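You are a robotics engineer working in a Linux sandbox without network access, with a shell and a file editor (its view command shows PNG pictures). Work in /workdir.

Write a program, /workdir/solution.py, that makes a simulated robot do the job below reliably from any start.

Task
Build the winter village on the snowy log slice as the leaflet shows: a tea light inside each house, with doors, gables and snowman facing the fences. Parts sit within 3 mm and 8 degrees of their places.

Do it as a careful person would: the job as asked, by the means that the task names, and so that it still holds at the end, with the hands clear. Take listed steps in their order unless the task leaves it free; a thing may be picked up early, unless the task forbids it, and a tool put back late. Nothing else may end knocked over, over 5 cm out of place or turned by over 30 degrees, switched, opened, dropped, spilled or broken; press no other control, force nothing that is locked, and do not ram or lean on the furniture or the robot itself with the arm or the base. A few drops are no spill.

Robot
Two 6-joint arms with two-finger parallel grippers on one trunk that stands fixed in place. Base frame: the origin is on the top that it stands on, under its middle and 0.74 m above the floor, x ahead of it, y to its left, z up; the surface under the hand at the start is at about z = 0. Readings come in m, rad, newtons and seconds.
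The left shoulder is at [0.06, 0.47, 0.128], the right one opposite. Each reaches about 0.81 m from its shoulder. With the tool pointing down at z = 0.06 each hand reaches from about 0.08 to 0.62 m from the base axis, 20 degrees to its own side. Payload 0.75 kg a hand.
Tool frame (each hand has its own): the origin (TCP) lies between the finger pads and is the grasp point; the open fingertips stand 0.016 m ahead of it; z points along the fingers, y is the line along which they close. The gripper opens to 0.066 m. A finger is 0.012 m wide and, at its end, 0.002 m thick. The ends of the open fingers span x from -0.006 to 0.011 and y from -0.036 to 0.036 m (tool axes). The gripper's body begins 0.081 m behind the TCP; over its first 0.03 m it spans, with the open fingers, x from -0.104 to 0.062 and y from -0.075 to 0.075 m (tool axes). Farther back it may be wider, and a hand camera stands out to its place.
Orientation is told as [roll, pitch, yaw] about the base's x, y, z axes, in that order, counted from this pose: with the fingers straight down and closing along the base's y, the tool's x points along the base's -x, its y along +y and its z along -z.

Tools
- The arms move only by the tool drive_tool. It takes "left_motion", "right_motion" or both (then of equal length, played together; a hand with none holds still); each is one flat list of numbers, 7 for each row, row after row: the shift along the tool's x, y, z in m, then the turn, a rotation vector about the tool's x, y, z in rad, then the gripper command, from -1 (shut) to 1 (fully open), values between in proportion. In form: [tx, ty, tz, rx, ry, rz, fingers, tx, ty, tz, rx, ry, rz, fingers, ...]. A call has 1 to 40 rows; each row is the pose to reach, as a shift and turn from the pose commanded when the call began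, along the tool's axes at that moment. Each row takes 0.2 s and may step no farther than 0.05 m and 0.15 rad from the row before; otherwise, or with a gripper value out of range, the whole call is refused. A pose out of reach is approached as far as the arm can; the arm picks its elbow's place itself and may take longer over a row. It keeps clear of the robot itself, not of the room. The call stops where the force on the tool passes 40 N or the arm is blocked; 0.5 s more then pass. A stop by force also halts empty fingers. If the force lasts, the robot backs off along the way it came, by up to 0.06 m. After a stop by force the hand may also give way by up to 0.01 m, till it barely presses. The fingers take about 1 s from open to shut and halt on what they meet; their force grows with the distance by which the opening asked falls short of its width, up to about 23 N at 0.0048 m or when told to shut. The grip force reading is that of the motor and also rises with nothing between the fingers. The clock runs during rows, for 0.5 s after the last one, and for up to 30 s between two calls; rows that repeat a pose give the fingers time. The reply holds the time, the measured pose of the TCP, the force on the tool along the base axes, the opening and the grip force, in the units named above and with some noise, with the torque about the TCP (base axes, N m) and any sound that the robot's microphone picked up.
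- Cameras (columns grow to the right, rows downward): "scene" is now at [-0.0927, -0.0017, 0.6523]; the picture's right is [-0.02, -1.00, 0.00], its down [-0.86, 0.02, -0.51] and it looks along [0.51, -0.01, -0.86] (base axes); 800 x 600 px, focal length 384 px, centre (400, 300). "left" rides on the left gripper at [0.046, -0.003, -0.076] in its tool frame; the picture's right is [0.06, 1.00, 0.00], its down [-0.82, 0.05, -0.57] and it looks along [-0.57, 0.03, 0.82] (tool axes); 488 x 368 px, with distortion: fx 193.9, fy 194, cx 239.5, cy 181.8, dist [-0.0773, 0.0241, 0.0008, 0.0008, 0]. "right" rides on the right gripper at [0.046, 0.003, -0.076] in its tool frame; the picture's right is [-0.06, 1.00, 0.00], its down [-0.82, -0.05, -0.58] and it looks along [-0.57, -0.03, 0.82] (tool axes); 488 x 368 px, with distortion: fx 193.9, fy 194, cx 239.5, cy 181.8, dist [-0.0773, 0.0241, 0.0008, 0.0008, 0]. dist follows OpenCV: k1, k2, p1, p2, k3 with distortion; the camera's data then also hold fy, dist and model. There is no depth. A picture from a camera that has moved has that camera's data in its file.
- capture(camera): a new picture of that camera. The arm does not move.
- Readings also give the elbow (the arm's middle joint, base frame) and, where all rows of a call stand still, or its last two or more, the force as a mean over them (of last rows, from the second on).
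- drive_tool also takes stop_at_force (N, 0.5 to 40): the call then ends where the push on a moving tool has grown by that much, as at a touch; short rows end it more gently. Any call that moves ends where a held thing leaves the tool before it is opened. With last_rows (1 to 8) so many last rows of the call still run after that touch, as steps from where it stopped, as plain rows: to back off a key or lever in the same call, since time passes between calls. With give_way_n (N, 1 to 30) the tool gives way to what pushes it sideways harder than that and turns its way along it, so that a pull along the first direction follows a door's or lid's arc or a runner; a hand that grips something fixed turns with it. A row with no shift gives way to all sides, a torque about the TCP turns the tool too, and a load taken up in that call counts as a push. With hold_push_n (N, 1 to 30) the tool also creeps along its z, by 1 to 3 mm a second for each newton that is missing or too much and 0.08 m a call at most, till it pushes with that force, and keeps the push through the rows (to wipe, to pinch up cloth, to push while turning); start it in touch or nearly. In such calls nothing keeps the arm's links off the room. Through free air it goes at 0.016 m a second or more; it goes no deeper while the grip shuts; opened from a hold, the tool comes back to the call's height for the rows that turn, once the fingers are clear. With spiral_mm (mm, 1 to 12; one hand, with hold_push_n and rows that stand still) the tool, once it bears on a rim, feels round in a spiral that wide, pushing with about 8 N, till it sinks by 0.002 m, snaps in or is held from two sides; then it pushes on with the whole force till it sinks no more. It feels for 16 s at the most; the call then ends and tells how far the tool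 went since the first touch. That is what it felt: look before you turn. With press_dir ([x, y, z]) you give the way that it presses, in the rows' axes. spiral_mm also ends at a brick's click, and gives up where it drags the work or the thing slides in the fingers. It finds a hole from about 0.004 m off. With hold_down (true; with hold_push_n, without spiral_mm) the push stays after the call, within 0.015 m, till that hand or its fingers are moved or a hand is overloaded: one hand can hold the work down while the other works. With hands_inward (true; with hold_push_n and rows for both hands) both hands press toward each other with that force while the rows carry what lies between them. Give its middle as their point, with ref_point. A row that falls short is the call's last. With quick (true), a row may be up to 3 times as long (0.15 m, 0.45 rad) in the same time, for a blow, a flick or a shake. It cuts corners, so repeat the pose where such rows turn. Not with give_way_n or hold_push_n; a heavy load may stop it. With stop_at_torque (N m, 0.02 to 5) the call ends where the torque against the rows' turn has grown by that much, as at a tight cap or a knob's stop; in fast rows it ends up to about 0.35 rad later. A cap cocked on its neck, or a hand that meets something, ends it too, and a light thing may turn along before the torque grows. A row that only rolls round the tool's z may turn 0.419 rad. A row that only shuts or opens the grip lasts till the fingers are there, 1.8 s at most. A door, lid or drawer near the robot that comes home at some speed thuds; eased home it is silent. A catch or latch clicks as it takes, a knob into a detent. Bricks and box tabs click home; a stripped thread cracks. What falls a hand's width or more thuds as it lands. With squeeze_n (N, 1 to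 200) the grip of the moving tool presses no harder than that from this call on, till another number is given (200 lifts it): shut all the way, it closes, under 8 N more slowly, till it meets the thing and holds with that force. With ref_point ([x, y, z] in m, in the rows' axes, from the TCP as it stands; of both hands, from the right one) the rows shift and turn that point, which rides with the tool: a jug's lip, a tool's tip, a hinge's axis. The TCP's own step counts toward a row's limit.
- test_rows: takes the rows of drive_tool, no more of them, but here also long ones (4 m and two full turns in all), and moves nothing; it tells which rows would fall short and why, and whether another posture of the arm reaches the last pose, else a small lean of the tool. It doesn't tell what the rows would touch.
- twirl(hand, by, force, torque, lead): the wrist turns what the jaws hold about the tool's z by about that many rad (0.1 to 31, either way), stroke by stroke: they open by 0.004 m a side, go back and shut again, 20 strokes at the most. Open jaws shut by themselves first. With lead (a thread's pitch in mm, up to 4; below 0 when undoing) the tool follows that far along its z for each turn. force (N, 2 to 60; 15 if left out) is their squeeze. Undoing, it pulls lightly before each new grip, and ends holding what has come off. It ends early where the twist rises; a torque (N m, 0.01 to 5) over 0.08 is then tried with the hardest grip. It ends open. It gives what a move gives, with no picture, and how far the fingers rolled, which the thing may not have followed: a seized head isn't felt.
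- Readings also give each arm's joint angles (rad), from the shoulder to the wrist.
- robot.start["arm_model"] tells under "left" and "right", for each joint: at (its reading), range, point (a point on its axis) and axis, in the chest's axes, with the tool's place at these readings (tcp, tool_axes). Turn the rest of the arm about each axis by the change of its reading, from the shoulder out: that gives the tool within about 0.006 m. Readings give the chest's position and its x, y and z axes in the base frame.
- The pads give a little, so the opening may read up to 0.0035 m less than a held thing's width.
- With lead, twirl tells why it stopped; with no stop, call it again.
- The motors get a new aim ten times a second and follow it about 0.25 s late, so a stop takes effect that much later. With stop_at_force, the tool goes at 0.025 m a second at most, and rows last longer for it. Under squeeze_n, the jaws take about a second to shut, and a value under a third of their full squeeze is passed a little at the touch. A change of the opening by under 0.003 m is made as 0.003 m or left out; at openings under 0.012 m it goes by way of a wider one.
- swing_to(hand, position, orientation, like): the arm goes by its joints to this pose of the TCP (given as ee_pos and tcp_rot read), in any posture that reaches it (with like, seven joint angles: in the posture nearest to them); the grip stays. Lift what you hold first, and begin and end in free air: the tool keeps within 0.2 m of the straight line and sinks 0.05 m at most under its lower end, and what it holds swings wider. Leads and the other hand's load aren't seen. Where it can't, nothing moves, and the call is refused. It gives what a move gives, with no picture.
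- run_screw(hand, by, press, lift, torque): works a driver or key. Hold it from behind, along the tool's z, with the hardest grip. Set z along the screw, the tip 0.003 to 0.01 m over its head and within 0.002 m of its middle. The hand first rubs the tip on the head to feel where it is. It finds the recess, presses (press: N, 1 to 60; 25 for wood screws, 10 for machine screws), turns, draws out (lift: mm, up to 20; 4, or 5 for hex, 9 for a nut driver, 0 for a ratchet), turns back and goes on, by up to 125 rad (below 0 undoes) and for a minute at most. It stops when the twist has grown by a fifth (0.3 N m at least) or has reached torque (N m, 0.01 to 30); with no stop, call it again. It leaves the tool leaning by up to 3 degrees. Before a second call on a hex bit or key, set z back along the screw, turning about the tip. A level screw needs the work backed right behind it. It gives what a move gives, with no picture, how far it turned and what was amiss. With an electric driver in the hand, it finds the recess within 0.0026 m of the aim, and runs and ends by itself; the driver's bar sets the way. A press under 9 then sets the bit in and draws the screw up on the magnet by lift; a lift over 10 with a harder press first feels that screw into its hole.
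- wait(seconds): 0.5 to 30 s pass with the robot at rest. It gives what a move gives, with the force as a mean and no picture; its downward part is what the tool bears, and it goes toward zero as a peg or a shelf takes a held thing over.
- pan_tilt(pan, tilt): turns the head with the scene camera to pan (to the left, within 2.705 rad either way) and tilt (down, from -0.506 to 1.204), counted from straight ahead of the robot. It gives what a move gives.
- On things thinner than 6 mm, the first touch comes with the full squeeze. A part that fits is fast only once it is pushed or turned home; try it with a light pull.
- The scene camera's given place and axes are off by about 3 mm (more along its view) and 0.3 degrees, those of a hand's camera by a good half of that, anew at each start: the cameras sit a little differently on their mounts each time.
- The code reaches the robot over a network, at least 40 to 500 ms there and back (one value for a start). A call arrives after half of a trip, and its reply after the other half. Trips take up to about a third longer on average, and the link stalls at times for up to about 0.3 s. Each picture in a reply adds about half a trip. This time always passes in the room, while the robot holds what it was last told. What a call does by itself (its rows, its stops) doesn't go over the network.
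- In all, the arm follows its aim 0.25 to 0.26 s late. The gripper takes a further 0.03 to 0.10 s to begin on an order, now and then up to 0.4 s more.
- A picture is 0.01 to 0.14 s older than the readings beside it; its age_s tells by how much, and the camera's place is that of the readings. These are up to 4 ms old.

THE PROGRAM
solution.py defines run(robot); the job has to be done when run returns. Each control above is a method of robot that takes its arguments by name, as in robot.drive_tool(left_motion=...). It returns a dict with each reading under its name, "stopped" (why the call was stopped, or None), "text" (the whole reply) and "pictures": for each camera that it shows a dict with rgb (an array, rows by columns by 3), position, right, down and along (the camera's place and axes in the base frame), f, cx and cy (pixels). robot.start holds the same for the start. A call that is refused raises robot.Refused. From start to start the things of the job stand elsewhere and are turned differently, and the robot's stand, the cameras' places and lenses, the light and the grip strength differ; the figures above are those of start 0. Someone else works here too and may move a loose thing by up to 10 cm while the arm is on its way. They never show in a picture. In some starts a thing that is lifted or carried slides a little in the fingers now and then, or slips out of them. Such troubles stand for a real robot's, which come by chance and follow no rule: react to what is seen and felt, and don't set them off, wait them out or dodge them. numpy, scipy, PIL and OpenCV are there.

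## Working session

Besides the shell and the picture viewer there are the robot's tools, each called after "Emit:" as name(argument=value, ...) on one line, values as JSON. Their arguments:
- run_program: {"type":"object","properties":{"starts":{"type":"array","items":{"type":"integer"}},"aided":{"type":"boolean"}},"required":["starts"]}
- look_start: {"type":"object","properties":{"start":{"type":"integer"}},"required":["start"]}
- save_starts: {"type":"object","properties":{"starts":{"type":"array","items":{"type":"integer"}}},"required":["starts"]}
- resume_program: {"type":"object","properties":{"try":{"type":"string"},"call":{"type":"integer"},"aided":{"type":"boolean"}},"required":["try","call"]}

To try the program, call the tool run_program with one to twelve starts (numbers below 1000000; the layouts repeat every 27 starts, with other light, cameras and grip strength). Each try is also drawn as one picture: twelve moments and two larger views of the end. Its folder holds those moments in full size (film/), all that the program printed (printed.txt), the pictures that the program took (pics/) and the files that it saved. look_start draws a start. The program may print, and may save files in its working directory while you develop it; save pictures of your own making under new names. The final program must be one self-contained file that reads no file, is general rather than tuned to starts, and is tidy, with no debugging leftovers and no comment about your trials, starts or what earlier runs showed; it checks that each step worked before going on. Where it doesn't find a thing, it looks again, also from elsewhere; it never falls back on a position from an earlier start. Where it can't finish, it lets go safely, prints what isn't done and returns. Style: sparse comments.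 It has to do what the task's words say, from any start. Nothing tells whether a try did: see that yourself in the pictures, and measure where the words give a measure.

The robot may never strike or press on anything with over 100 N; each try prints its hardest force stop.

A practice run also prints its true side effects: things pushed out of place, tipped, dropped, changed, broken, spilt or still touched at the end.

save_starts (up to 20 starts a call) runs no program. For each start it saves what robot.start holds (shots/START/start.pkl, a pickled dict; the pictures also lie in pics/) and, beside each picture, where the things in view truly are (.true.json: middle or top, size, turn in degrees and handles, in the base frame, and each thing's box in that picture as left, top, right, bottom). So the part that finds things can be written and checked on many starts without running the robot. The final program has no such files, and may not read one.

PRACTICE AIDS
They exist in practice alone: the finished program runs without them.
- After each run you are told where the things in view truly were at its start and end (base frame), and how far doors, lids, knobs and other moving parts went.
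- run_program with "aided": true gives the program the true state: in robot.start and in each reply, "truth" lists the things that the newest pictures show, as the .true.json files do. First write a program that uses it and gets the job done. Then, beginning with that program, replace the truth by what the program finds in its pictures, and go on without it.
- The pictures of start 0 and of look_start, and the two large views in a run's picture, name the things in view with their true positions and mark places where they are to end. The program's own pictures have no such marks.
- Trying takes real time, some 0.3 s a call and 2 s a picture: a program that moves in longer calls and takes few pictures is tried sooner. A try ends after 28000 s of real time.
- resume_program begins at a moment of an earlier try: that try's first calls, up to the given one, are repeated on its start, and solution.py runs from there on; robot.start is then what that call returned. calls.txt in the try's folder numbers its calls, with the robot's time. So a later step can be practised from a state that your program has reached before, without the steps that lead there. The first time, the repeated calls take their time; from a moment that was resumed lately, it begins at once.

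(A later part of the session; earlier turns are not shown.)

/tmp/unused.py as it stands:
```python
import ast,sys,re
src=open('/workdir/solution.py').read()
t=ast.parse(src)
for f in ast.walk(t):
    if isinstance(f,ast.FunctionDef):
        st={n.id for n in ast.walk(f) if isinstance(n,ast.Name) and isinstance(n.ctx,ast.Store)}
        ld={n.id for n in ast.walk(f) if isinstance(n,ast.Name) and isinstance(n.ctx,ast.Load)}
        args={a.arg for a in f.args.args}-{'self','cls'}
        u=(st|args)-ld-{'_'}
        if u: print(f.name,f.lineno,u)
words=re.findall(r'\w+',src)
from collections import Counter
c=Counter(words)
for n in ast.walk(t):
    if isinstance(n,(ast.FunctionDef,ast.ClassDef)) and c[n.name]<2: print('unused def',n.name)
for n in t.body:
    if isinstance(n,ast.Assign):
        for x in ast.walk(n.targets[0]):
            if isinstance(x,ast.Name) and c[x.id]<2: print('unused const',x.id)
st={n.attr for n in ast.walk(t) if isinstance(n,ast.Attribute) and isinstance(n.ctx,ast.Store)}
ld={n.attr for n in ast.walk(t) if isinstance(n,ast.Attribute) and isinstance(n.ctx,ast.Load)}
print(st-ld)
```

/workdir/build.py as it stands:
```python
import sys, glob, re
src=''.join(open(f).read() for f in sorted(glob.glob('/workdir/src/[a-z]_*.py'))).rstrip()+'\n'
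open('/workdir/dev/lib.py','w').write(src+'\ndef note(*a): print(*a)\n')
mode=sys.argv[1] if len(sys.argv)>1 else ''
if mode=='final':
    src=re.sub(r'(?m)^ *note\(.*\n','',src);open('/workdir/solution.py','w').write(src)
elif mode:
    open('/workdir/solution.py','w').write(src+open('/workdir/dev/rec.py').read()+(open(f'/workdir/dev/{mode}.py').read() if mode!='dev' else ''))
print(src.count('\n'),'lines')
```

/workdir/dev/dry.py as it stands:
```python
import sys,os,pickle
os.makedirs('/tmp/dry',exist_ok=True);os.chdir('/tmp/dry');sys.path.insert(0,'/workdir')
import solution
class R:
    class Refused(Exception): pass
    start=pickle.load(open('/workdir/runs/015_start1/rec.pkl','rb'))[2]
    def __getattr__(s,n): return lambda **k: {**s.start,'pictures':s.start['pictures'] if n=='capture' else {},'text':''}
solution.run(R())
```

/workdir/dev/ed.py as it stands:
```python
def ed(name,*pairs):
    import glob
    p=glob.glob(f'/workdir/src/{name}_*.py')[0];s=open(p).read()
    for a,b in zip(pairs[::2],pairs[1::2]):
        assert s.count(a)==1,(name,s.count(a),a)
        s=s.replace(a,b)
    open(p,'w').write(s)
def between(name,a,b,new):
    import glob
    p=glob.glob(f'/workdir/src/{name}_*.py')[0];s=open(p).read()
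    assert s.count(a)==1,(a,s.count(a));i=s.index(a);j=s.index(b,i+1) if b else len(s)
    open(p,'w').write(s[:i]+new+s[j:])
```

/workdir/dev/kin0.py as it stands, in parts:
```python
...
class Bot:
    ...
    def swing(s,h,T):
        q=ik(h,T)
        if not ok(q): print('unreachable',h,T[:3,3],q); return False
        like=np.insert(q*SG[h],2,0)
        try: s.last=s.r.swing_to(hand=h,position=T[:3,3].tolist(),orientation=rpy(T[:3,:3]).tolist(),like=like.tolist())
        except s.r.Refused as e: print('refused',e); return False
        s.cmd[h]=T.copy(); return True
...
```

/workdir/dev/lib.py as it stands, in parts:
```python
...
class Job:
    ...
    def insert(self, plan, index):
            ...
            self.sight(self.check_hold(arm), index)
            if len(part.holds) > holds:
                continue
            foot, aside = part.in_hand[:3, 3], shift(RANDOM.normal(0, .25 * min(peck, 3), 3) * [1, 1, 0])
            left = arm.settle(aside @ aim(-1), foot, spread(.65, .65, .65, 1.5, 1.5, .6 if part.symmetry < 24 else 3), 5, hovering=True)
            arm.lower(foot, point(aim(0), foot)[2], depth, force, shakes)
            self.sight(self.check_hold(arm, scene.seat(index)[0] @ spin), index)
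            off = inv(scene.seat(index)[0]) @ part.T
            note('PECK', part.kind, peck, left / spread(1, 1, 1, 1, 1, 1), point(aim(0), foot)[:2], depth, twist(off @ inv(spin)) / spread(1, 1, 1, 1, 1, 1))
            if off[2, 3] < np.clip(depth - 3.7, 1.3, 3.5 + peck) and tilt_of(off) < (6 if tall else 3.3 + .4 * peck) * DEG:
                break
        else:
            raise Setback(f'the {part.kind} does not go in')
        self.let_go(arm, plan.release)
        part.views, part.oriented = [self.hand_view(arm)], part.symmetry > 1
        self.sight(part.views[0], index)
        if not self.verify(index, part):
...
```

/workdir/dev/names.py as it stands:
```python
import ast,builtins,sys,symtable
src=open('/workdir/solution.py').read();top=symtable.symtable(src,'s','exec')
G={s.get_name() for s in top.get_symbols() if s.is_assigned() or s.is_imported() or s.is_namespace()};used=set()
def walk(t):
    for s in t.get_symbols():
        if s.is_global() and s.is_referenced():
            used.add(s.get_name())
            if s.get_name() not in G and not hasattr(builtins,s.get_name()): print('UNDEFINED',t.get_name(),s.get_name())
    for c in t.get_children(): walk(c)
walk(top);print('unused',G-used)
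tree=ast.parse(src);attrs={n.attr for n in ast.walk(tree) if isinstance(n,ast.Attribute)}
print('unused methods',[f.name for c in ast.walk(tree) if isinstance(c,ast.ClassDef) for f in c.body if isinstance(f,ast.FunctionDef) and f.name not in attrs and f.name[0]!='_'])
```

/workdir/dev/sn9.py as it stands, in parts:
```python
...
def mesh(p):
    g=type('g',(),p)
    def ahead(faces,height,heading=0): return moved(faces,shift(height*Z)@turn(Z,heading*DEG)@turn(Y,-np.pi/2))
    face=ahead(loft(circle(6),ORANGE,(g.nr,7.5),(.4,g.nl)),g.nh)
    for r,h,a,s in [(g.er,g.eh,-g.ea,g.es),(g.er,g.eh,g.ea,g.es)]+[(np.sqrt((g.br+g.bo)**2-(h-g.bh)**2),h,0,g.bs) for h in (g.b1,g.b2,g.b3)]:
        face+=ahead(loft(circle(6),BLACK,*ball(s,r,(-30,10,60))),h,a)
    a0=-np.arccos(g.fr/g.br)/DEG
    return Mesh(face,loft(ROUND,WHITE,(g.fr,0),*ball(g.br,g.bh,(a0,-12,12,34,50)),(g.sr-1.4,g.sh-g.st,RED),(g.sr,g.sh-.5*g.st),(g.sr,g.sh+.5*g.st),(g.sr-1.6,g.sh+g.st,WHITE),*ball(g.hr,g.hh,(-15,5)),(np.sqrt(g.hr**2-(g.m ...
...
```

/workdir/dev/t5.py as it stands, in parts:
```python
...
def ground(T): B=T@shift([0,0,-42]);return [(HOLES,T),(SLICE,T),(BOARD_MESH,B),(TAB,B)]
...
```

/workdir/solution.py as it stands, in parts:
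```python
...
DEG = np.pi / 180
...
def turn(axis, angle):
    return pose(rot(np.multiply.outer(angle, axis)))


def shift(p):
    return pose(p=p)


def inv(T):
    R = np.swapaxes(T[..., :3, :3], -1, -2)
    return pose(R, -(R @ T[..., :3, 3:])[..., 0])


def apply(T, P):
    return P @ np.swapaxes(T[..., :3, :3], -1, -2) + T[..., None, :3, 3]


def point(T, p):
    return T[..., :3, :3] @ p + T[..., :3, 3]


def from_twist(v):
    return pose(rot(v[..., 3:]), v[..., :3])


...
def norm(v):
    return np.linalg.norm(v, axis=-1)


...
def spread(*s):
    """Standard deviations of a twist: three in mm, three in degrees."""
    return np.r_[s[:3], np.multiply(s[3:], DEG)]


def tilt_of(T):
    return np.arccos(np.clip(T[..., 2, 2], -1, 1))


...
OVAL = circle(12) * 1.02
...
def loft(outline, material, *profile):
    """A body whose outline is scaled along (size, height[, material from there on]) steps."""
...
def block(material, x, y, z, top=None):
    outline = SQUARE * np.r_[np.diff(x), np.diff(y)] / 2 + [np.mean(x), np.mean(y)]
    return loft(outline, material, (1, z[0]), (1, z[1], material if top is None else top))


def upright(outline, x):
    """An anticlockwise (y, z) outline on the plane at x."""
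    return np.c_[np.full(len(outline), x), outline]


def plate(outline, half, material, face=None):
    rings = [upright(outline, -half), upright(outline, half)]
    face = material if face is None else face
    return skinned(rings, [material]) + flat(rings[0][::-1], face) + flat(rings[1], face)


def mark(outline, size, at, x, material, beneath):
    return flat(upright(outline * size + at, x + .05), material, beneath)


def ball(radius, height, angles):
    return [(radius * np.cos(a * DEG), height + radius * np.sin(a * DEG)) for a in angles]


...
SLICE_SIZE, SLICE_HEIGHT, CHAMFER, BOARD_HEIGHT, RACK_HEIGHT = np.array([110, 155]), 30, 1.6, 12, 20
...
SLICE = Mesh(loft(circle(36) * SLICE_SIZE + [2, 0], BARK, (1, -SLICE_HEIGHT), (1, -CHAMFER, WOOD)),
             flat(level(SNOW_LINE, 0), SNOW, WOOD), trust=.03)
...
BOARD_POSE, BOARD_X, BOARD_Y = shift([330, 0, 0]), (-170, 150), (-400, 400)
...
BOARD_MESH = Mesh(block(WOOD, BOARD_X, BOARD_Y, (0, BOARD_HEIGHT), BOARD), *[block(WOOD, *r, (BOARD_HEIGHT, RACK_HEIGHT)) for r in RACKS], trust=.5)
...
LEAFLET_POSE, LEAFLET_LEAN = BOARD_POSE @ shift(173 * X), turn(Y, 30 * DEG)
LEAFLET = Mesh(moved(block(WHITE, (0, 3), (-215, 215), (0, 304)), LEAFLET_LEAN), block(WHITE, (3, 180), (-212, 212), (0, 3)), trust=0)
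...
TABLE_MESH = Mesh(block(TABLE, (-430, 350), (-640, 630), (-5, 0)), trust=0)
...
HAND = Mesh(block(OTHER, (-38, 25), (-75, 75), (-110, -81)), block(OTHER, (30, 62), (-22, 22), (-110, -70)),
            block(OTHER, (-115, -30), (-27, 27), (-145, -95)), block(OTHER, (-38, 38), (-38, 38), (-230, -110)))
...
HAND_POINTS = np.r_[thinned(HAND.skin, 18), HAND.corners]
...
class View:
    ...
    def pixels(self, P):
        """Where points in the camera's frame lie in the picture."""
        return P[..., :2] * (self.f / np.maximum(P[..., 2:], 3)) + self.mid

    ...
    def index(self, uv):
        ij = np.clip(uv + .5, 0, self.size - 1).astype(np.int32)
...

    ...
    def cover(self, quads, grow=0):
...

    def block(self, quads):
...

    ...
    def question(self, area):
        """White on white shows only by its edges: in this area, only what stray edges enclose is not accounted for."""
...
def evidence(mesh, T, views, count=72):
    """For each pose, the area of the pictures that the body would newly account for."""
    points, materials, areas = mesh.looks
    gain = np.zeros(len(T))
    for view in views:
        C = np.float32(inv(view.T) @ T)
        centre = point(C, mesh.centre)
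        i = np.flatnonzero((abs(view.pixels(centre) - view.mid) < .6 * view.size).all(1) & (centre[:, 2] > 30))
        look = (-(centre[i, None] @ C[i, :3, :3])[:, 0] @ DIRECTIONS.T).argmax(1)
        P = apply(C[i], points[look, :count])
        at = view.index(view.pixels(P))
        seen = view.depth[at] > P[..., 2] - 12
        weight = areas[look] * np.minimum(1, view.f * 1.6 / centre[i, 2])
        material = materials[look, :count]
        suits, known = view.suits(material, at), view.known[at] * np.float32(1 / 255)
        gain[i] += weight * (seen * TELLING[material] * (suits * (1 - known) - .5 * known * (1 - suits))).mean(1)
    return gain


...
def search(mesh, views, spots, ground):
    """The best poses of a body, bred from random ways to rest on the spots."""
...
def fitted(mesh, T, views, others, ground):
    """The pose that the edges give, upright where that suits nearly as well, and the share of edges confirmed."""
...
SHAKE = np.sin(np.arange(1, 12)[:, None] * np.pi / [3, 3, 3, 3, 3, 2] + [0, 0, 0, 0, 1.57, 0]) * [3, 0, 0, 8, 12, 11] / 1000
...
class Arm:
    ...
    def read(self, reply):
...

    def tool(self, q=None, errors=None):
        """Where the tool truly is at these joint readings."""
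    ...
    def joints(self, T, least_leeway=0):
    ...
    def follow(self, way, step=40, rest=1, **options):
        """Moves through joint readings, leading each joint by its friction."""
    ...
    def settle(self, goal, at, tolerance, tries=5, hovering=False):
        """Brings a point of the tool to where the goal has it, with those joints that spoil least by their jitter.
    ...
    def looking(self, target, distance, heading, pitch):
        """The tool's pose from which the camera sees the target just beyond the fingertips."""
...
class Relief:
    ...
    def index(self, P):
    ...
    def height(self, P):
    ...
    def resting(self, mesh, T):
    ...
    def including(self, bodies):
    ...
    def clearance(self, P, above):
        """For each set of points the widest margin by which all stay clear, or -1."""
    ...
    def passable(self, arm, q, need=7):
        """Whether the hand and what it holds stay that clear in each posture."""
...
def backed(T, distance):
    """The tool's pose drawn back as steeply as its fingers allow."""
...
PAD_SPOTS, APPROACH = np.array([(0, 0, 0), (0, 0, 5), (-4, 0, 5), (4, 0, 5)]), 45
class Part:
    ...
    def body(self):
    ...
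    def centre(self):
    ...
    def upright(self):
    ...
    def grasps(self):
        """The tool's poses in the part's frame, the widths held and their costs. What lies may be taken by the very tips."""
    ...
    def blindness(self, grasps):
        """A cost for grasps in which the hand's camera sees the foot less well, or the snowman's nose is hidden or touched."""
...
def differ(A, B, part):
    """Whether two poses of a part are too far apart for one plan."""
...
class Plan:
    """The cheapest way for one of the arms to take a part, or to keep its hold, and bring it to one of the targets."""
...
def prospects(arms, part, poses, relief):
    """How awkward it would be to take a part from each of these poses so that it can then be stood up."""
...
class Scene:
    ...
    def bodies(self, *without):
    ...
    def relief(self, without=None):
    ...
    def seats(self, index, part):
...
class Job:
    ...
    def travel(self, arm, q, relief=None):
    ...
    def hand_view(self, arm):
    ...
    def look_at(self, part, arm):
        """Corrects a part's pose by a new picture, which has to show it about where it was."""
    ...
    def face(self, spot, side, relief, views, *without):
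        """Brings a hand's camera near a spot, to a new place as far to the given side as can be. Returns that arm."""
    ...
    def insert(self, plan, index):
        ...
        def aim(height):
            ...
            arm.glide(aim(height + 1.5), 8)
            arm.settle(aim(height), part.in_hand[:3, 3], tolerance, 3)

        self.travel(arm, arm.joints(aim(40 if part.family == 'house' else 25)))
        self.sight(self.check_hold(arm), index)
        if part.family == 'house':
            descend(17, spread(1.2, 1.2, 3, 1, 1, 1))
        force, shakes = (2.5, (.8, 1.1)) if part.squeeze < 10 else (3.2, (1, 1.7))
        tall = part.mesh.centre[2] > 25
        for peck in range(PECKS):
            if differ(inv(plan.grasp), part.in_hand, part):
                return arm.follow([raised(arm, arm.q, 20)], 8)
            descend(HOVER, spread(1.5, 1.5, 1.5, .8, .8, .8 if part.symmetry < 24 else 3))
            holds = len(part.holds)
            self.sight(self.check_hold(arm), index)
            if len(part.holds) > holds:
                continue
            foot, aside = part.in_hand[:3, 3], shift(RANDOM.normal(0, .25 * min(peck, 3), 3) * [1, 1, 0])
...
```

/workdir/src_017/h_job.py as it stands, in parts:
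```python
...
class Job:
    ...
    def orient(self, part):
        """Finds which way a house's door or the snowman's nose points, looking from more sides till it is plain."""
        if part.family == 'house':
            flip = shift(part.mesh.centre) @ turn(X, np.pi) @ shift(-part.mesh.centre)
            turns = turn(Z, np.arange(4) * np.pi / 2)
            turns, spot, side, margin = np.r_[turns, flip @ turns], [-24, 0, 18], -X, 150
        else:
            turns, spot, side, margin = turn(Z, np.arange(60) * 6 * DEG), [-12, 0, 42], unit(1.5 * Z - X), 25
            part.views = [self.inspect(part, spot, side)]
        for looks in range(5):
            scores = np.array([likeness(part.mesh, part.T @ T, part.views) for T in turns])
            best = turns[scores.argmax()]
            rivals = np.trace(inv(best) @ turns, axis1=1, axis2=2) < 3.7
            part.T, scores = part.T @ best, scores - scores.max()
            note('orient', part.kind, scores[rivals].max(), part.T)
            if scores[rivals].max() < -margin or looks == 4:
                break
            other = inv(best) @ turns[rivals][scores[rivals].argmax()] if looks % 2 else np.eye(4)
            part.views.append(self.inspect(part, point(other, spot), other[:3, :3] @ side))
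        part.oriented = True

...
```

```bash
cd /workdir && cp -r src /tmp/src_bak_030 && awk 'length>120{print FNR": "$0}' solution.py
```

```text
267:         return [f for s in (-y, y) for f in mark(OVAL if colour == CREAM else SQUARE, (5.2, 5.8), (s, 27.7), 24, YELLOW, colour)]
275:     return Mesh(loft(SQUARE, WOOD, (20.4, 0), (20.4, 6)), plate(np.array([[-27.5, 6], [27.5, 6], [0, 36]]), 25, WHITE, colour),
290:     return Mesh(nose, loft(ROUND, WHITE, (9.85, 0), *ball(13, 21.8, (-41, -12, 12, 34, 50)), (8.2, 32.6, RED), (9.6, 33.1),
299:                 *[block(RUST, (-.9, .9), (y - 3, y + 3), z) for z in ((14.5, 17.5), (24.8, 27.5)) for y in range(-20, 21, 10)])
314:     'lamp': Mesh(loft(OVAL, BLACK, (7, 0), (7, 12), (2, 20), (2, 50), (5.5, 52, YELLOW), (7.8, 66.4, BLACK), (8.7, 66.5),
337: BOARD_MESH = Mesh(block(WOOD, BOARD_X, BOARD_Y, (0, BOARD_HEIGHT), BOARD), *[block(WOOD, *r, (BOARD_HEIGHT, RACK_HEIGHT)) for r in RACKS], trust=.5)
341: LEAFLET = Mesh(moved(block(WHITE, (0, 3), (-215, 215), (0, 304)), LEAFLET_LEAN), block(WHITE, (3, 180), (-212, 212), (0, 3)), trust=0)
345: ARM_BASES = Mesh(*[moved(loft(OVAL, OTHER, (104, 0), (104, 22), (80, 23), (80, 95), (60, 100), (60, 200)), shift([60, y, 0]))
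377:             maps = cv2.initUndistortRectifyMap(given, np.array(picture['dist']), None, plain, tuple(self.size), cv2.CV_32FC1)
514:     return a[i] + u[:, None] * (b - a)[i], (b - a)[i], mesh.trust * length[i] / count[i], mesh.material[face][i], outer[i]
564:                             np.maximum(inner[a] * (1 - .7 * inner[b]), (self.outer >= 0)[:, None] * outer[b] * (1 - .7 * outer[a])))
730:     """For each turn of the snowman, a count of the marks that stand out beside them, less those that should and don't."""
741:         seen = (np.minimum(front, view.depth[view.index(view.pixels(P))]) > P[:, 2] - 1.5) * np.minimum(1, .7 * view.f / P[:, 2])
751:     heights = ground.including([body for body in others if norm(body[1][:3, 3] - centre) < 130 and body[0].radius < 100]).height(skin)
795:         for T in (T for region in (~on_slice, on_slice) if region.any() for T in search(mesh, views, spots[region], ground)):
810: SHAKE = np.sin(np.arange(1, 12)[:, None] * np.pi / [3, 3, 3, 3, 3, 2] + [0, 0, 0, 0, 1.57, 0]) * [3, 0, 0, 8, 12, 11] / 1000
896:         """Fits the errors of the joints and the mount to sightings: readings, the camera's true pose, and how well that is known."""
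898:         doubt = np.linalg.inv(seen / 4 + np.diag(spread(99, 99, 99, 30, 30, 30) ** -2)) + np.diag(spread(.7, .7, .7, .2, .2, .2) ** 2)
964:         way = self.joints(start @ from_twist(np.linspace(0, 1, 2 + int(norm(change[:3]) / 30))[1:, None] * change), -.035)
1003:             rows = aim + shakes.pop(0) * SHAKE if stuck else np.linspace(self.aim, aim, 2 + int(max(asked - reached, 0) / 5))[1:]
1166: # Into how many equal positions a full turn divides, the squeeze in N, and the tool's best lean and its latitude in degrees.
1171: # Height or frame of the pads, width, first heading and step between headings of the jaws, least and greatest lean, and a cost.
1177:     'tower': [(66, 26, 0, 90, 0, 60, 0), (45, 26, 0, 90, 0, 180, 1), (74, 26, 0, 90, 67, 120, 5), (12, 26, 0, 90, 60, 120, 5)],
1184:               *[(shift([0, y, 17]) @ turn(X, np.pi / 2), 33.5, 0, 180, 45, 135, 5 + abs(y) / 5) for y in (-15, -5, 5, 15)]],
1187: # The leans at which a part may be let go, for an even and an odd quarter turn about its axis. From under 45 degrees it rocks upright.
1215:         """The tool's poses in the part's frame, the widths held and their costs. What lies may be taken by the very tips."""
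1219:                  for heading in range(first, 360, step) for lean in np.arange(-most, most + 1, 7.5) if abs(lean) >= least
1224:         """A cost for grasps in which the hand's camera sees the foot less well, or the snowman's nose is hidden or touched."""
1245:         cost[ok] = (3 * (1 + T[ok, 2, 2]) + 2 * T[ok, 2, 1] ** 2 + 4 * np.exp(-near / .08) + 12 * np.exp(-(bent - .28) / .1)
1278:         own = own + care * part.blindness(grasps) + 6 * np.exp(-np.maximum(tips[..., 2] - relief.height(tips), 0).min(1) / 2)
1326:     ok = (grasps[:, 2, 2] < (-.75 if part.family == 'fence' else -.45)) & (apply(grasps, HAND.corners)[..., 2].min(1) > 8)
1340:         attitudes += [turn(Y, lean * DEG) @ turn(Z, rolled + k * np.pi / 2) for k in range(4) for lean in LEANS[part.family][k % 2]]
1346:         poses.append((shift(spots)[:, None] @ turn(Z, np.arange(18) * 20 * DEG) @ shift(-middle) @ attitude).reshape(-1, 4, 4))
1347:         costs.append(np.repeat(cost, 18) + (6 + 12 * tilt_of(attitude) if standing else 17 + prospects(arms, part, poses[-1], relief)))
1349:     in_vain = sum((norm(poses[:, :3, 3] - T[:3, 3]) < 150) & (poses[:, :3, 2] @ T[:3, 2] > .85) for T in part.rested if T[2, 2] < .5)
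1403:         return [p.body for p in self.parts if p not in without] + [(SLICE, self.village), (BOARD_MESH, self.board), (LEAFLET, self.leaflet)]
1504:         """Finds how a part sits in the fingers, where it may have slid or swung. Returns the share of edges confirmed."""
1537:         """Whether the views show the part in this step's seat; a single one has to be plain. Its pose is corrected either way."""
1548:                 and proud < min(.55 * self.seat(index)[1] + .5, 3.7) and norm(off[3:5 + (part.symmetry < 24)]) < 4.5 * DEG)
1572:             table, leaflet = view.cover(apply(BOARD_POSE, TABLE_MESH.quads)), view.cover(apply(self.leaflet, LEAFLET.quads), 3)
1579:                 view.question(view.cover(apply(self.village, SLICE.quads[SLICE.material == SNOW])) & ~view.cover(upon, 1))
1590:                  (380, 320, 300, 0, 25), (370, 300, 290, -85, 28), (330, 320, 280, -175, 15), (170, 230, 260, -130, 10)])
1646:             q = arm.joints(arm.looking([x, y * arm.side, 30], distance + np.arange(0, 121, 20), heading * DEG * arm.side, pitch * DEG))
1695:             starts = likely_poses(*part.body, view, shift(part.centre), spread(8, 8, 0, 4 * int(lean), 4 * int(lean), 15))
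1726:         view = self.look_at(part, self.face(point(part.T, spot), part.T[:3, :3] @ side, scene.relief(), part.views, part))
1733:         """Finds which way a house's door or the snowman's nose points, looking closely from more sides till it is plain."""
1802:         self.travel(arm, high if self.scene.relief().passable(arm, high[None])[0] and abs(high - low).max() < .4 else low)
1809:         if differ(planned, part.T, part) or self.scene.ground.clearance(apply(backed(goal, APPROACH), HAND_POINTS), 5) < 3:
1843:         part.T = ground.resting(part.mesh, fitted(*part.body, [self.hand_view(arm)], self.scene.bodies(part), ground)[0])
1872:             left = arm.settle(aside @ aim(-1), foot, spread(.65, .65, .65, 1.5, 1.5, .6 if part.symmetry < 24 else 3), 5, hovering=True)
1876:             if off[2, 3] < np.clip(depth - 3.7, 1.3, 3.5 + peck) and tilt_of(off) < (6 if tall else 3.3 + .4 * peck) * DEG:
1893:             direct = Plan(self.arms, part, scene.seats(part.step, part), np.zeros(part.symmetry), relief, 40, final=True)
1897:         detour = Plan(self.arms, part, places, later + 2.5 * self.detours[part.step], relief, direct.cost if direct and direct.arm else 70)
1937:             arm.follow([up if self.scene.ground.passable(arm, up[None], 0)[0] and arm.tool()[2, 3] < 160 else arm.q], 10, rest=4)
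```

```bash
cd /workdir && cp solution.py /tmp/before.py && cat > /tmp/e.py <<'E'
from ed import *
def br(name,*items):
    for left,right,indent in items:
        ed(name,left+' '+right,left+'\n'+' '*indent+right)
br('b',
 ("return [f for s in (-y, y)","for f in mark(OVAL if",16),
 ("(20.4, 0), (20.4, 6)),","plate(np.array([[-27.5",16),
 ("*ball(13, 21.8, (-41, -12, 12, 34, 50)), (8.2, 32.6, RED),","(9.6, 33.1),",27),
 ("(y - 3, y + 3), z)","for z in ((14.5",18),
 ("(7.8, 66.4, BLACK),","(8.7, 66.5),",22),
 ("(0, BOARD_HEIGHT), BOARD),","*[block(WOOD",18),
 ("(0, 304)), LEAFLET_LEAN),","block(WHITE, (3, 180)",15),
 ("(60, 100), (60, 200)),","shift([60, y, 0]))",25),
)
ed('b',"(9.6, 33.1),\n                           (9.6, 34.1), (8, 34.6, WHITE), *ball(9.8, 42.3, (-15, 5)), (9.3, 45.3, BLACK), (9.6, 45.4),\n                           (9.6, 47.2)",
 "(9.6, 33.1), (9.6, 34.1), (8, 34.6, WHITE), *ball(9.8, 42.3, (-15, 5)), (9.3, 45.3, BLACK),\n                           (9.6, 45.4), (9.6, 47.2)",
 "(8.7, 66.5),\n                      (.5, 74)","(8.7, 66.5), (.5, 74)",
 "shift([60, y, 0]))\n                   for y in (-470, 470)], loft(OVAL, OTHER, (48","shift([60, y, 0])) for y in (-470, 470)],\n                 loft(OVAL, OTHER, (48")
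br('c',
 ("None, plain, tuple(self.size),","cv2.CV_32FC1)",47),
 ("for T in (T for region in (~on_slice, on_slice) if region.any()","for T in search(",18),
)
ed('c',"""    return a[i] + u[:, None] * (b - a)[i], (b - a)[i], mesh.trust * length[i] / count[i], mesh.material[face][i], outer[i]""",
"""    return (a[i] + u[:, None] * (b - a)[i], (b - a)[i], mesh.trust * length[i] / count[i],
            mesh.material[face][i], outer[i])""",
"np.maximum(inner[a] * (1 - .7 * inner[b]), (self.outer","np.maximum(inner[a] * (1 - .7 * inner[b]),\n                                       (self.outer",
"For each turn of the snowman, a count of the marks that stand out beside them, less those that should and don't.",
"For each turn of the snowman, a count of its marks that stand out, less those that should and don't.",
"""        seen = (np.minimum(front, view.depth[view.index(view.pixels(P))]) > P[:, 2] - 1.5) * np.minimum(1, .7 * view.f / P[:, 2])""",
"""        seen = ((np.minimum(front, view.depth[view.index(view.pixels(P))]) > P[:, 2] - 1.5)
                * np.minimum(1, .7 * view.f / P[:, 2]))""",
"""    heights = ground.including([body for body in others if norm(body[1][:3, 3] - centre) < 130 and body[0].radius < 100]).height(skin)""",
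"""    heights = ground.including([body for body in others
                                if norm(body[1][:3, 3] - centre) < 130 and body[0].radius < 100]).height(skin)""")
ed('d',"SHAKE = np.sin(np.arange(1, 12)[:, None] * np.pi / [3, 3, 3, 3, 3, 2] + [0, 0, 0, 0, 1.57, 0]) * [3, 0, 0, 8, 12, 11] / 1000",
"SHAKE = (np.sin(np.arange(1, 12)[:, None] * np.pi / [3, 3, 3, 3, 3, 2] + [0, 0, 0, 0, 1.57, 0])\n         * [3, 0, 0, 8, 12, 11] / 1000)",
"Fits the errors of the joints and the mount to sightings: readings, the camera's true pose, and how well that is known.",
"Fits the errors of the joints and the mount to sightings: readings, the camera's pose, and its certainty.",
"doubt = np.linalg.inv(seen / 4 + np.diag(spread(99, 99, 99, 30, 30, 30) ** -2)) + np.diag(spread(.7, .7, .7, .2, .2, .2) ** 2)",
"doubt = (np.linalg.inv(seen / 4 + np.diag(spread(99, 99, 99, 30, 30, 30) ** -2))\n                 + np.diag(spread(.7, .7, .7, .2, .2, .2) ** 2))",
"""        way = self.joints(start @ from_twist(np.linspace(0, 1, 2 + int(norm(change[:3]) / 30))[1:, None] * change), -.035)""",
"""        shares = np.linspace(0, 1, 2 + int(norm(change[:3]) / 30))[1:, None]
        way = self.joints(start @ from_twist(shares * change), -.035)""",
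"""            rows = aim + shakes.pop(0) * SHAKE if stuck else np.linspace(self.aim, aim, 2 + int(max(asked - reached, 0) / 5))[1:]""",
"""            rows = (aim + shakes.pop(0) * SHAKE if stuck
                    else np.linspace(self.aim, aim, 2 + int(max(asked - reached, 0) / 5))[1:])""")
ed('f',"# Into how many equal positions a full turn divides, the squeeze in N, and the tool's best lean and its latitude in degrees.",
"# Equal positions in a full turn, the squeeze in N, and the tool's best lean and its latitude in degrees.",
"# Height or frame of the pads, width, first heading and step between headings of the jaws, least and greatest lean, and a cost.",
"# Height or frame of the pads, width, the jaws' first heading and step to the next, least and greatest lean, and a cost.",
"# The leans at which a part may be let go, for an even and an odd quarter turn about its axis. From under 45 degrees it rocks upright.",
"# The leans at which a part may be let go, for an even and an odd quarter turn about its axis.\n# From under 45 degrees it rocks upright.",
"The tool's poses in the part's frame, the widths held and their costs. What lies may be taken by the very tips.",
"The tool's poses in the part's frame, the widths held and their costs. What lies may be taken by the tips.",
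"A cost for grasps in which the hand's camera sees the foot less well, or the snowman's nose is hidden or touched.",
"A cost for grasps in which the camera sees the foot less well, or the snowman's nose is hidden or touched.",
"""4 * np.exp(-near / .08) + 12 * np.exp(-(bent - .28) / .1)
                    + 3""","""4 * np.exp(-near / .08)
                    + 12 * np.exp(-(bent - .28) / .1) + 3""",
"""        own = own + care * part.blindness(grasps) + 6 * np.exp(-np.maximum(tips[..., 2] - relief.height(tips), 0).min(1) / 2)""",
"""        own = (own + care * part.blindness(grasps)
               + 6 * np.exp(-np.maximum(tips[..., 2] - relief.height(tips), 0).min(1) / 2))""",
"""    ok = (grasps[:, 2, 2] < (-.75 if part.family == 'fence' else -.45)) & (apply(grasps, HAND.corners)[..., 2].min(1) > 8)""",
"""    ok = ((grasps[:, 2, 2] < (-.75 if part.family == 'fence' else -.45))
          & (apply(grasps, HAND.corners)[..., 2].min(1) > 8))""",
"""        poses.append((shift(spots)[:, None] @ turn(Z, np.arange(18) * 20 * DEG) @ shift(-middle) @ attitude).reshape(-1, 4, 4))
        costs.append(np.repeat(cost, 18) + (6 + 12 * tilt_of(attitude) if standing else 17 + prospects(arms, part, poses[-1], relief)))""",
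"""        places = shift(spots)[:, None] @ turn(Z, np.arange(18) * 20 * DEG)
        poses.append((places @ shift(-middle) @ attitude).reshape(-1, 4, 4))
        later = 6 + 12 * tilt_of(attitude) if standing else 17 + prospects(arms, part, poses[-1], relief)
        costs.append(np.repeat(cost, 18) + later)""")
br('f',
 ("(74, 26, 0, 90, 67, 120, 5),","(12, 26, 0, 90, 60",14),
 ("45, 135, 5 + abs(y) / 5)","for y in (-15",16),
 ("turn(Z, rolled + k * np.pi / 2)","for k in range(4) for lean",22),
 ("(poses[:, :3, 2] @ T[:3, 2] > .85)","for T in part.rested",18))
ed('g',"""        return [p.body for p in self.parts if p not in without] + [(SLICE, self.village), (BOARD_MESH, self.board), (LEAFLET, self.leaflet)]""",
"""        return ([p.body for p in self.parts if p not in without]
                + [(SLICE, self.village), (BOARD_MESH, self.board), (LEAFLET, self.leaflet)])""",
"Finds how a part sits in the fingers, where it may have slid or swung. Returns the share of edges confirmed.",
"Finds how a part sits in the fingers, where it may slide or swing. Returns the share of edges confirmed.",
"Whether the views show the part in this step's seat; a single one has to be plain. Its pose is corrected either way.",
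"Corrects a part's pose and tells whether it is in this step's seat; a single view has to show it plainly.",
" 3.7) and norm(off[3:5"," 3.7)\n                and norm(off[3:5",
"""            table, leaflet = view.cover(apply(BOARD_POSE, TABLE_MESH.quads)), view.cover(apply(self.leaflet, LEAFLET.quads), 3)""",
"""            table = view.cover(apply(BOARD_POSE, TABLE_MESH.quads))
            leaflet = view.cover(apply(self.leaflet, LEAFLET.quads), 3)""",
"""            for view in views:
                view.question(view.cover(apply(self.village, SLICE.quads[SLICE.material == SNOW])) & ~view.cover(upon, 1))""",
"""            snow = apply(self.village, SLICE.quads[SLICE.material == SNOW])
            for view in views:
                view.question(view.cover(snow) & ~view.cover(upon, 1))""")
ed('h',"(330, 320, 280, -175, 15), (170, 230","(330, 320, 280, -175, 15),\n                 (170, 230",
"""            q = arm.joints(arm.looking([x, y * arm.side, 30], distance + np.arange(0, 121, 20), heading * DEG * arm.side, pitch * DEG))""",
"""            q = arm.joints(arm.looking([x, y * arm.side, 30], distance + np.arange(0, 121, 20),
                                       heading * DEG * arm.side, pitch * DEG))""",
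"shift(part.centre), spread(8, 8, 0,","shift(part.centre),\n                                  spread(8, 8, 0,",
"""        view = self.look_at(part, self.face(point(part.T, spot), part.T[:3, :3] @ side, scene.relief(), part.views, part))""",
"""        arm = self.face(point(part.T, spot), part.T[:3, :3] @ side, scene.relief(), part.views, part)
        view = self.look_at(part, arm)""",
"Finds which way a house's door or the snowman's nose points, looking closely from more sides till it is plain.",
"Finds which way a house's door or the snowman's nose points, looking from more sides till it is plain.",
"""        self.travel(arm, high if self.scene.relief().passable(arm, high[None])[0] and abs(high - low).max() < .4 else low)""",
"""        free = self.scene.relief().passable(arm, high[None])[0] and abs(high - low).max() < .4
        self.travel(arm, high if free else low)""",
"""        if differ(planned, part.T, part) or self.scene.ground.clearance(apply(backed(goal, APPROACH), HAND_POINTS), 5) < 3:""",
"""        cramped = self.scene.ground.clearance(apply(backed(goal, APPROACH), HAND_POINTS), 5) < 3
        if cramped or differ(planned, part.T, part):""",
"""        part.T = ground.resting(part.mesh, fitted(*part.body, [self.hand_view(arm)], self.scene.bodies(part), ground)[0])""",
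"""        seen = fitted(*part.body, [self.hand_view(arm)], self.scene.bodies(part), ground)[0]
        part.T = ground.resting(part.mesh, seen)""",
"""        tall = part.mesh.centre[2] > 25
""","""        tall, exact = part.mesh.centre[2] > 25, spread(.65, .65, .65, 1.5, 1.5, .6 if part.symmetry < 24 else 3)
""",
"""            left = arm.settle(aside @ aim(-1), foot, spread(.65, .65, .65, 1.5, 1.5, .6 if part.symmetry < 24 else 3), 5, hovering=True)""",
"""            arm.settle(aside @ aim(-1), foot, exact, 5, hovering=True)""",
"peck, left / spread(1, 1, 1, 1, 1, 1), point","peck, point",
"""            if off[2, 3] < np.clip(depth - 3.7, 1.3, 3.5 + peck) and tilt_of(off) < (6 if tall else 3.3 + .4 * peck) * DEG:""",
"""            straight = tilt_of(off) < (6 if tall else 3.3 + .4 * peck) * DEG
            if straight and off[2, 3] < np.clip(depth - 3.7, 1.3, 3.5 + peck):""",
"""            direct = Plan(self.arms, part, scene.seats(part.step, part), np.zeros(part.symmetry), relief, 40, final=True)""",
"""            seats = scene.seats(part.step, part)
            direct = Plan(self.arms, part, seats, np.zeros(len(seats)), relief, 40, final=True)""",
"""        detour = Plan(self.arms, part, places, later + 2.5 * self.detours[part.step], relief, direct.cost if direct and direct.arm else 70)""",
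"""        limit = direct.cost if direct and direct.arm else 70
        detour = Plan(self.arms, part, places, later + 2.5 * self.detours[part.step], relief, limit)""",
"""            arm.follow([up if self.scene.ground.passable(arm, up[None], 0)[0] and arm.tool()[2, 3] < 160 else arm.q], 10, rest=4)""",
"""            rise = self.scene.ground.passable(arm, up[None], 0)[0] and arm.tool()[2, 3] < 160
            arm.follow([up if rise else arm.q], 10, rest=4)""")
E
dev/py /tmp/e.py && python build.py final && awk 'length>120{print FNR": "$0}' solution.py; python /tmp/unused.py; python - <<'E'
import ast,difflib
def u(p):
    t=ast.parse(open(p).read())
    for n in ast.walk(t):
        if isinstance(n,(ast.FunctionDef,ast.ClassDef,ast.Module)) and ast.get_docstring(n): n.body[0].value.value=''
    return ast.unparse(t).splitlines()
for l in difflib.unified_diff(u('/tmp/before.py'),u('/workdir/solution.py'),n=0,lineterm=''):
    if l[0]!='@': print(l[:170])
E
```

```text
2029 lines
1238:                  for heading in range(first, 360, step) for lean in np.arange(-most, most + 1, 7.5) if abs(lean) >= least
unused def run
set()
--- 
+++ 
-        way = self.joints(start @ from_twist(np.linspace(0, 1, 2 + int(norm(change[:3]) / 30))[1:, None] * change), -0.035)
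+        shares = np.linspace(0, 1, 2 + int(norm(change[:3]) / 30))[1:, None]
+        way = self.joints(start @ from_twist(shares * change), -0.035)
-        poses.append((shift(spots)[:, None] @ turn(Z, np.arange(18) * 20 * DEG) @ shift(-middle) @ attitude).reshape(-1, 4, 4))
-        costs.append(np.repeat(cost, 18) + (6 + 12 * tilt_of(attitude) if standing else 17 + prospects(arms, part, poses[-1], relief)))
+        places = shift(spots)[:, None] @ turn(Z, np.arange(18) * 20 * DEG)
+        poses.append((places @ shift(-middle) @ attitude).reshape(-1, 4, 4))
+        later = 6 + 12 * tilt_of(attitude) if standing else 17 + prospects(arms, part, poses[-1], relief)
+        costs.append(np.repeat(cost, 18) + later)
-            table, leaflet = (view.cover(apply(BOARD_POSE, TABLE_MESH.quads)), view.cover(apply(self.leaflet, LEAFLET.quads), 3))
+            table = view.cover(apply(BOARD_POSE, TABLE_MESH.quads))
+            leaflet = view.cover(apply(self.leaflet, LEAFLET.quads), 3)
+            snow = apply(self.village, SLICE.quads[SLICE.material == SNOW])
-                view.question(view.cover(apply(self.village, SLICE.quads[SLICE.material == SNOW])) & ~view.cover(upon, 1))
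+                view.question(view.cover(snow) & ~view.cover(upon, 1))
-        view = self.look_at(part, self.face(point(part.T, spot), part.T[:3, :3] @ side, scene.relief(), part.views, part))
+        arm = self.face(point(part.T, spot), part.T[:3, :3] @ side, scene.relief(), part.views, part)
+        view = self.look_at(part, arm)
-        self.travel(arm, high if self.scene.relief().passable(arm, high[None])[0] and abs(high - low).max() < 0.4 else low)
+        free = self.scene.relief().passable(arm, high[None])[0] and abs(high - low).max() < 0.4
+        self.travel(arm, high if free else low)
-        if differ(planned, part.T, part) or self.scene.ground.clearance(apply(backed(goal, APPROACH), HAND_POINTS), 5) < 3:
+        cramped = self.scene.ground.clearance(apply(backed(goal, APPROACH), HAND_POINTS), 5) < 3
+        if cramped or differ(planned, part.T, part):
-        part.T = ground.resting(part.mesh, fitted(*part.body, [self.hand_view(arm)], self.scene.bodies(part), ground)[0])
+        seen = fitted(*part.body, [self.hand_view(arm)], self.scene.bodies(part), ground)[0]
+        part.T = ground.resting(part.mesh, seen)
-        tall = part.mesh.centre[2] > 25
+        tall, exact = (part.mesh.centre[2] > 25, spread(0.65, 0.65, 0.65, 1.5, 1.5, 0.6 if part.symmetry < 24 else 3))
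-            left = arm.settle(aside @ aim(-1), foot, spread(0.65, 0.65, 0.65, 1.5, 1.5, 0.6 if part.symmetry < 24 else 3), 5, hovering=True)
+            arm.settle(aside @ aim(-1), foot, exact, 5, hovering=True)
-            if off[2, 3] < np.clip(depth - 3.7, 1.3, 3.5 + peck) and tilt_of(off) < (6 if tall else 3.3 + 0.4 * peck) * DEG:
+            straight = tilt_of(off) < (6 if tall else 3.3 + 0.4 * peck) * DEG
+            if straight and off[2, 3] < np.clip(depth - 3.7, 1.3, 3.5 + peck):
-            direct = Plan(self.arms, part, scene.seats(part.step, part), np.zeros(part.symmetry), relief, 40, final=True)
+            seats = scene.seats(part.step, part)
+            direct = Plan(self.arms, part, seats, np.zeros(len(seats)), relief, 40, final=True)
-        detour = Plan(self.arms, part, places, later + 2.5 * self.detours[part.step], relief, direct.cost if direct and direct.arm else 70)
+        limit = direct.cost if direct and direct.arm else 70
+        detour = Plan(self.arms, part, places, later + 2.5 * self.detours[part.step], relief, limit)
-            arm.follow([up if self.scene.ground.passable(arm, up[None], 0)[0] and arm.tool()[2, 3] < 160 else arm.q], 10, rest=4)
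+            rise = self.scene.ground.passable(arm, up[None], 0)[0] and arm.tool()[2, 3] < 160
+            arm.follow([up if rise else arm.q], 10, rest=4)
```

```bash
cd /workdir && cat > /tmp/e.py <<'E'
from ed import *
ed('f',"for heading in range(first, 360, step) for lean in","for heading in range(first, 360, step)\n                 for lean in")
E
dev/py /tmp/e.py && python build.py x3 && python dev/names.py; timeout 100 python dev/dry.py | tail -2
```

```text
2050 lines
unused {'HOLE', 'run'}
unused methods []
END calls 181 wall 46 in calls 0
```

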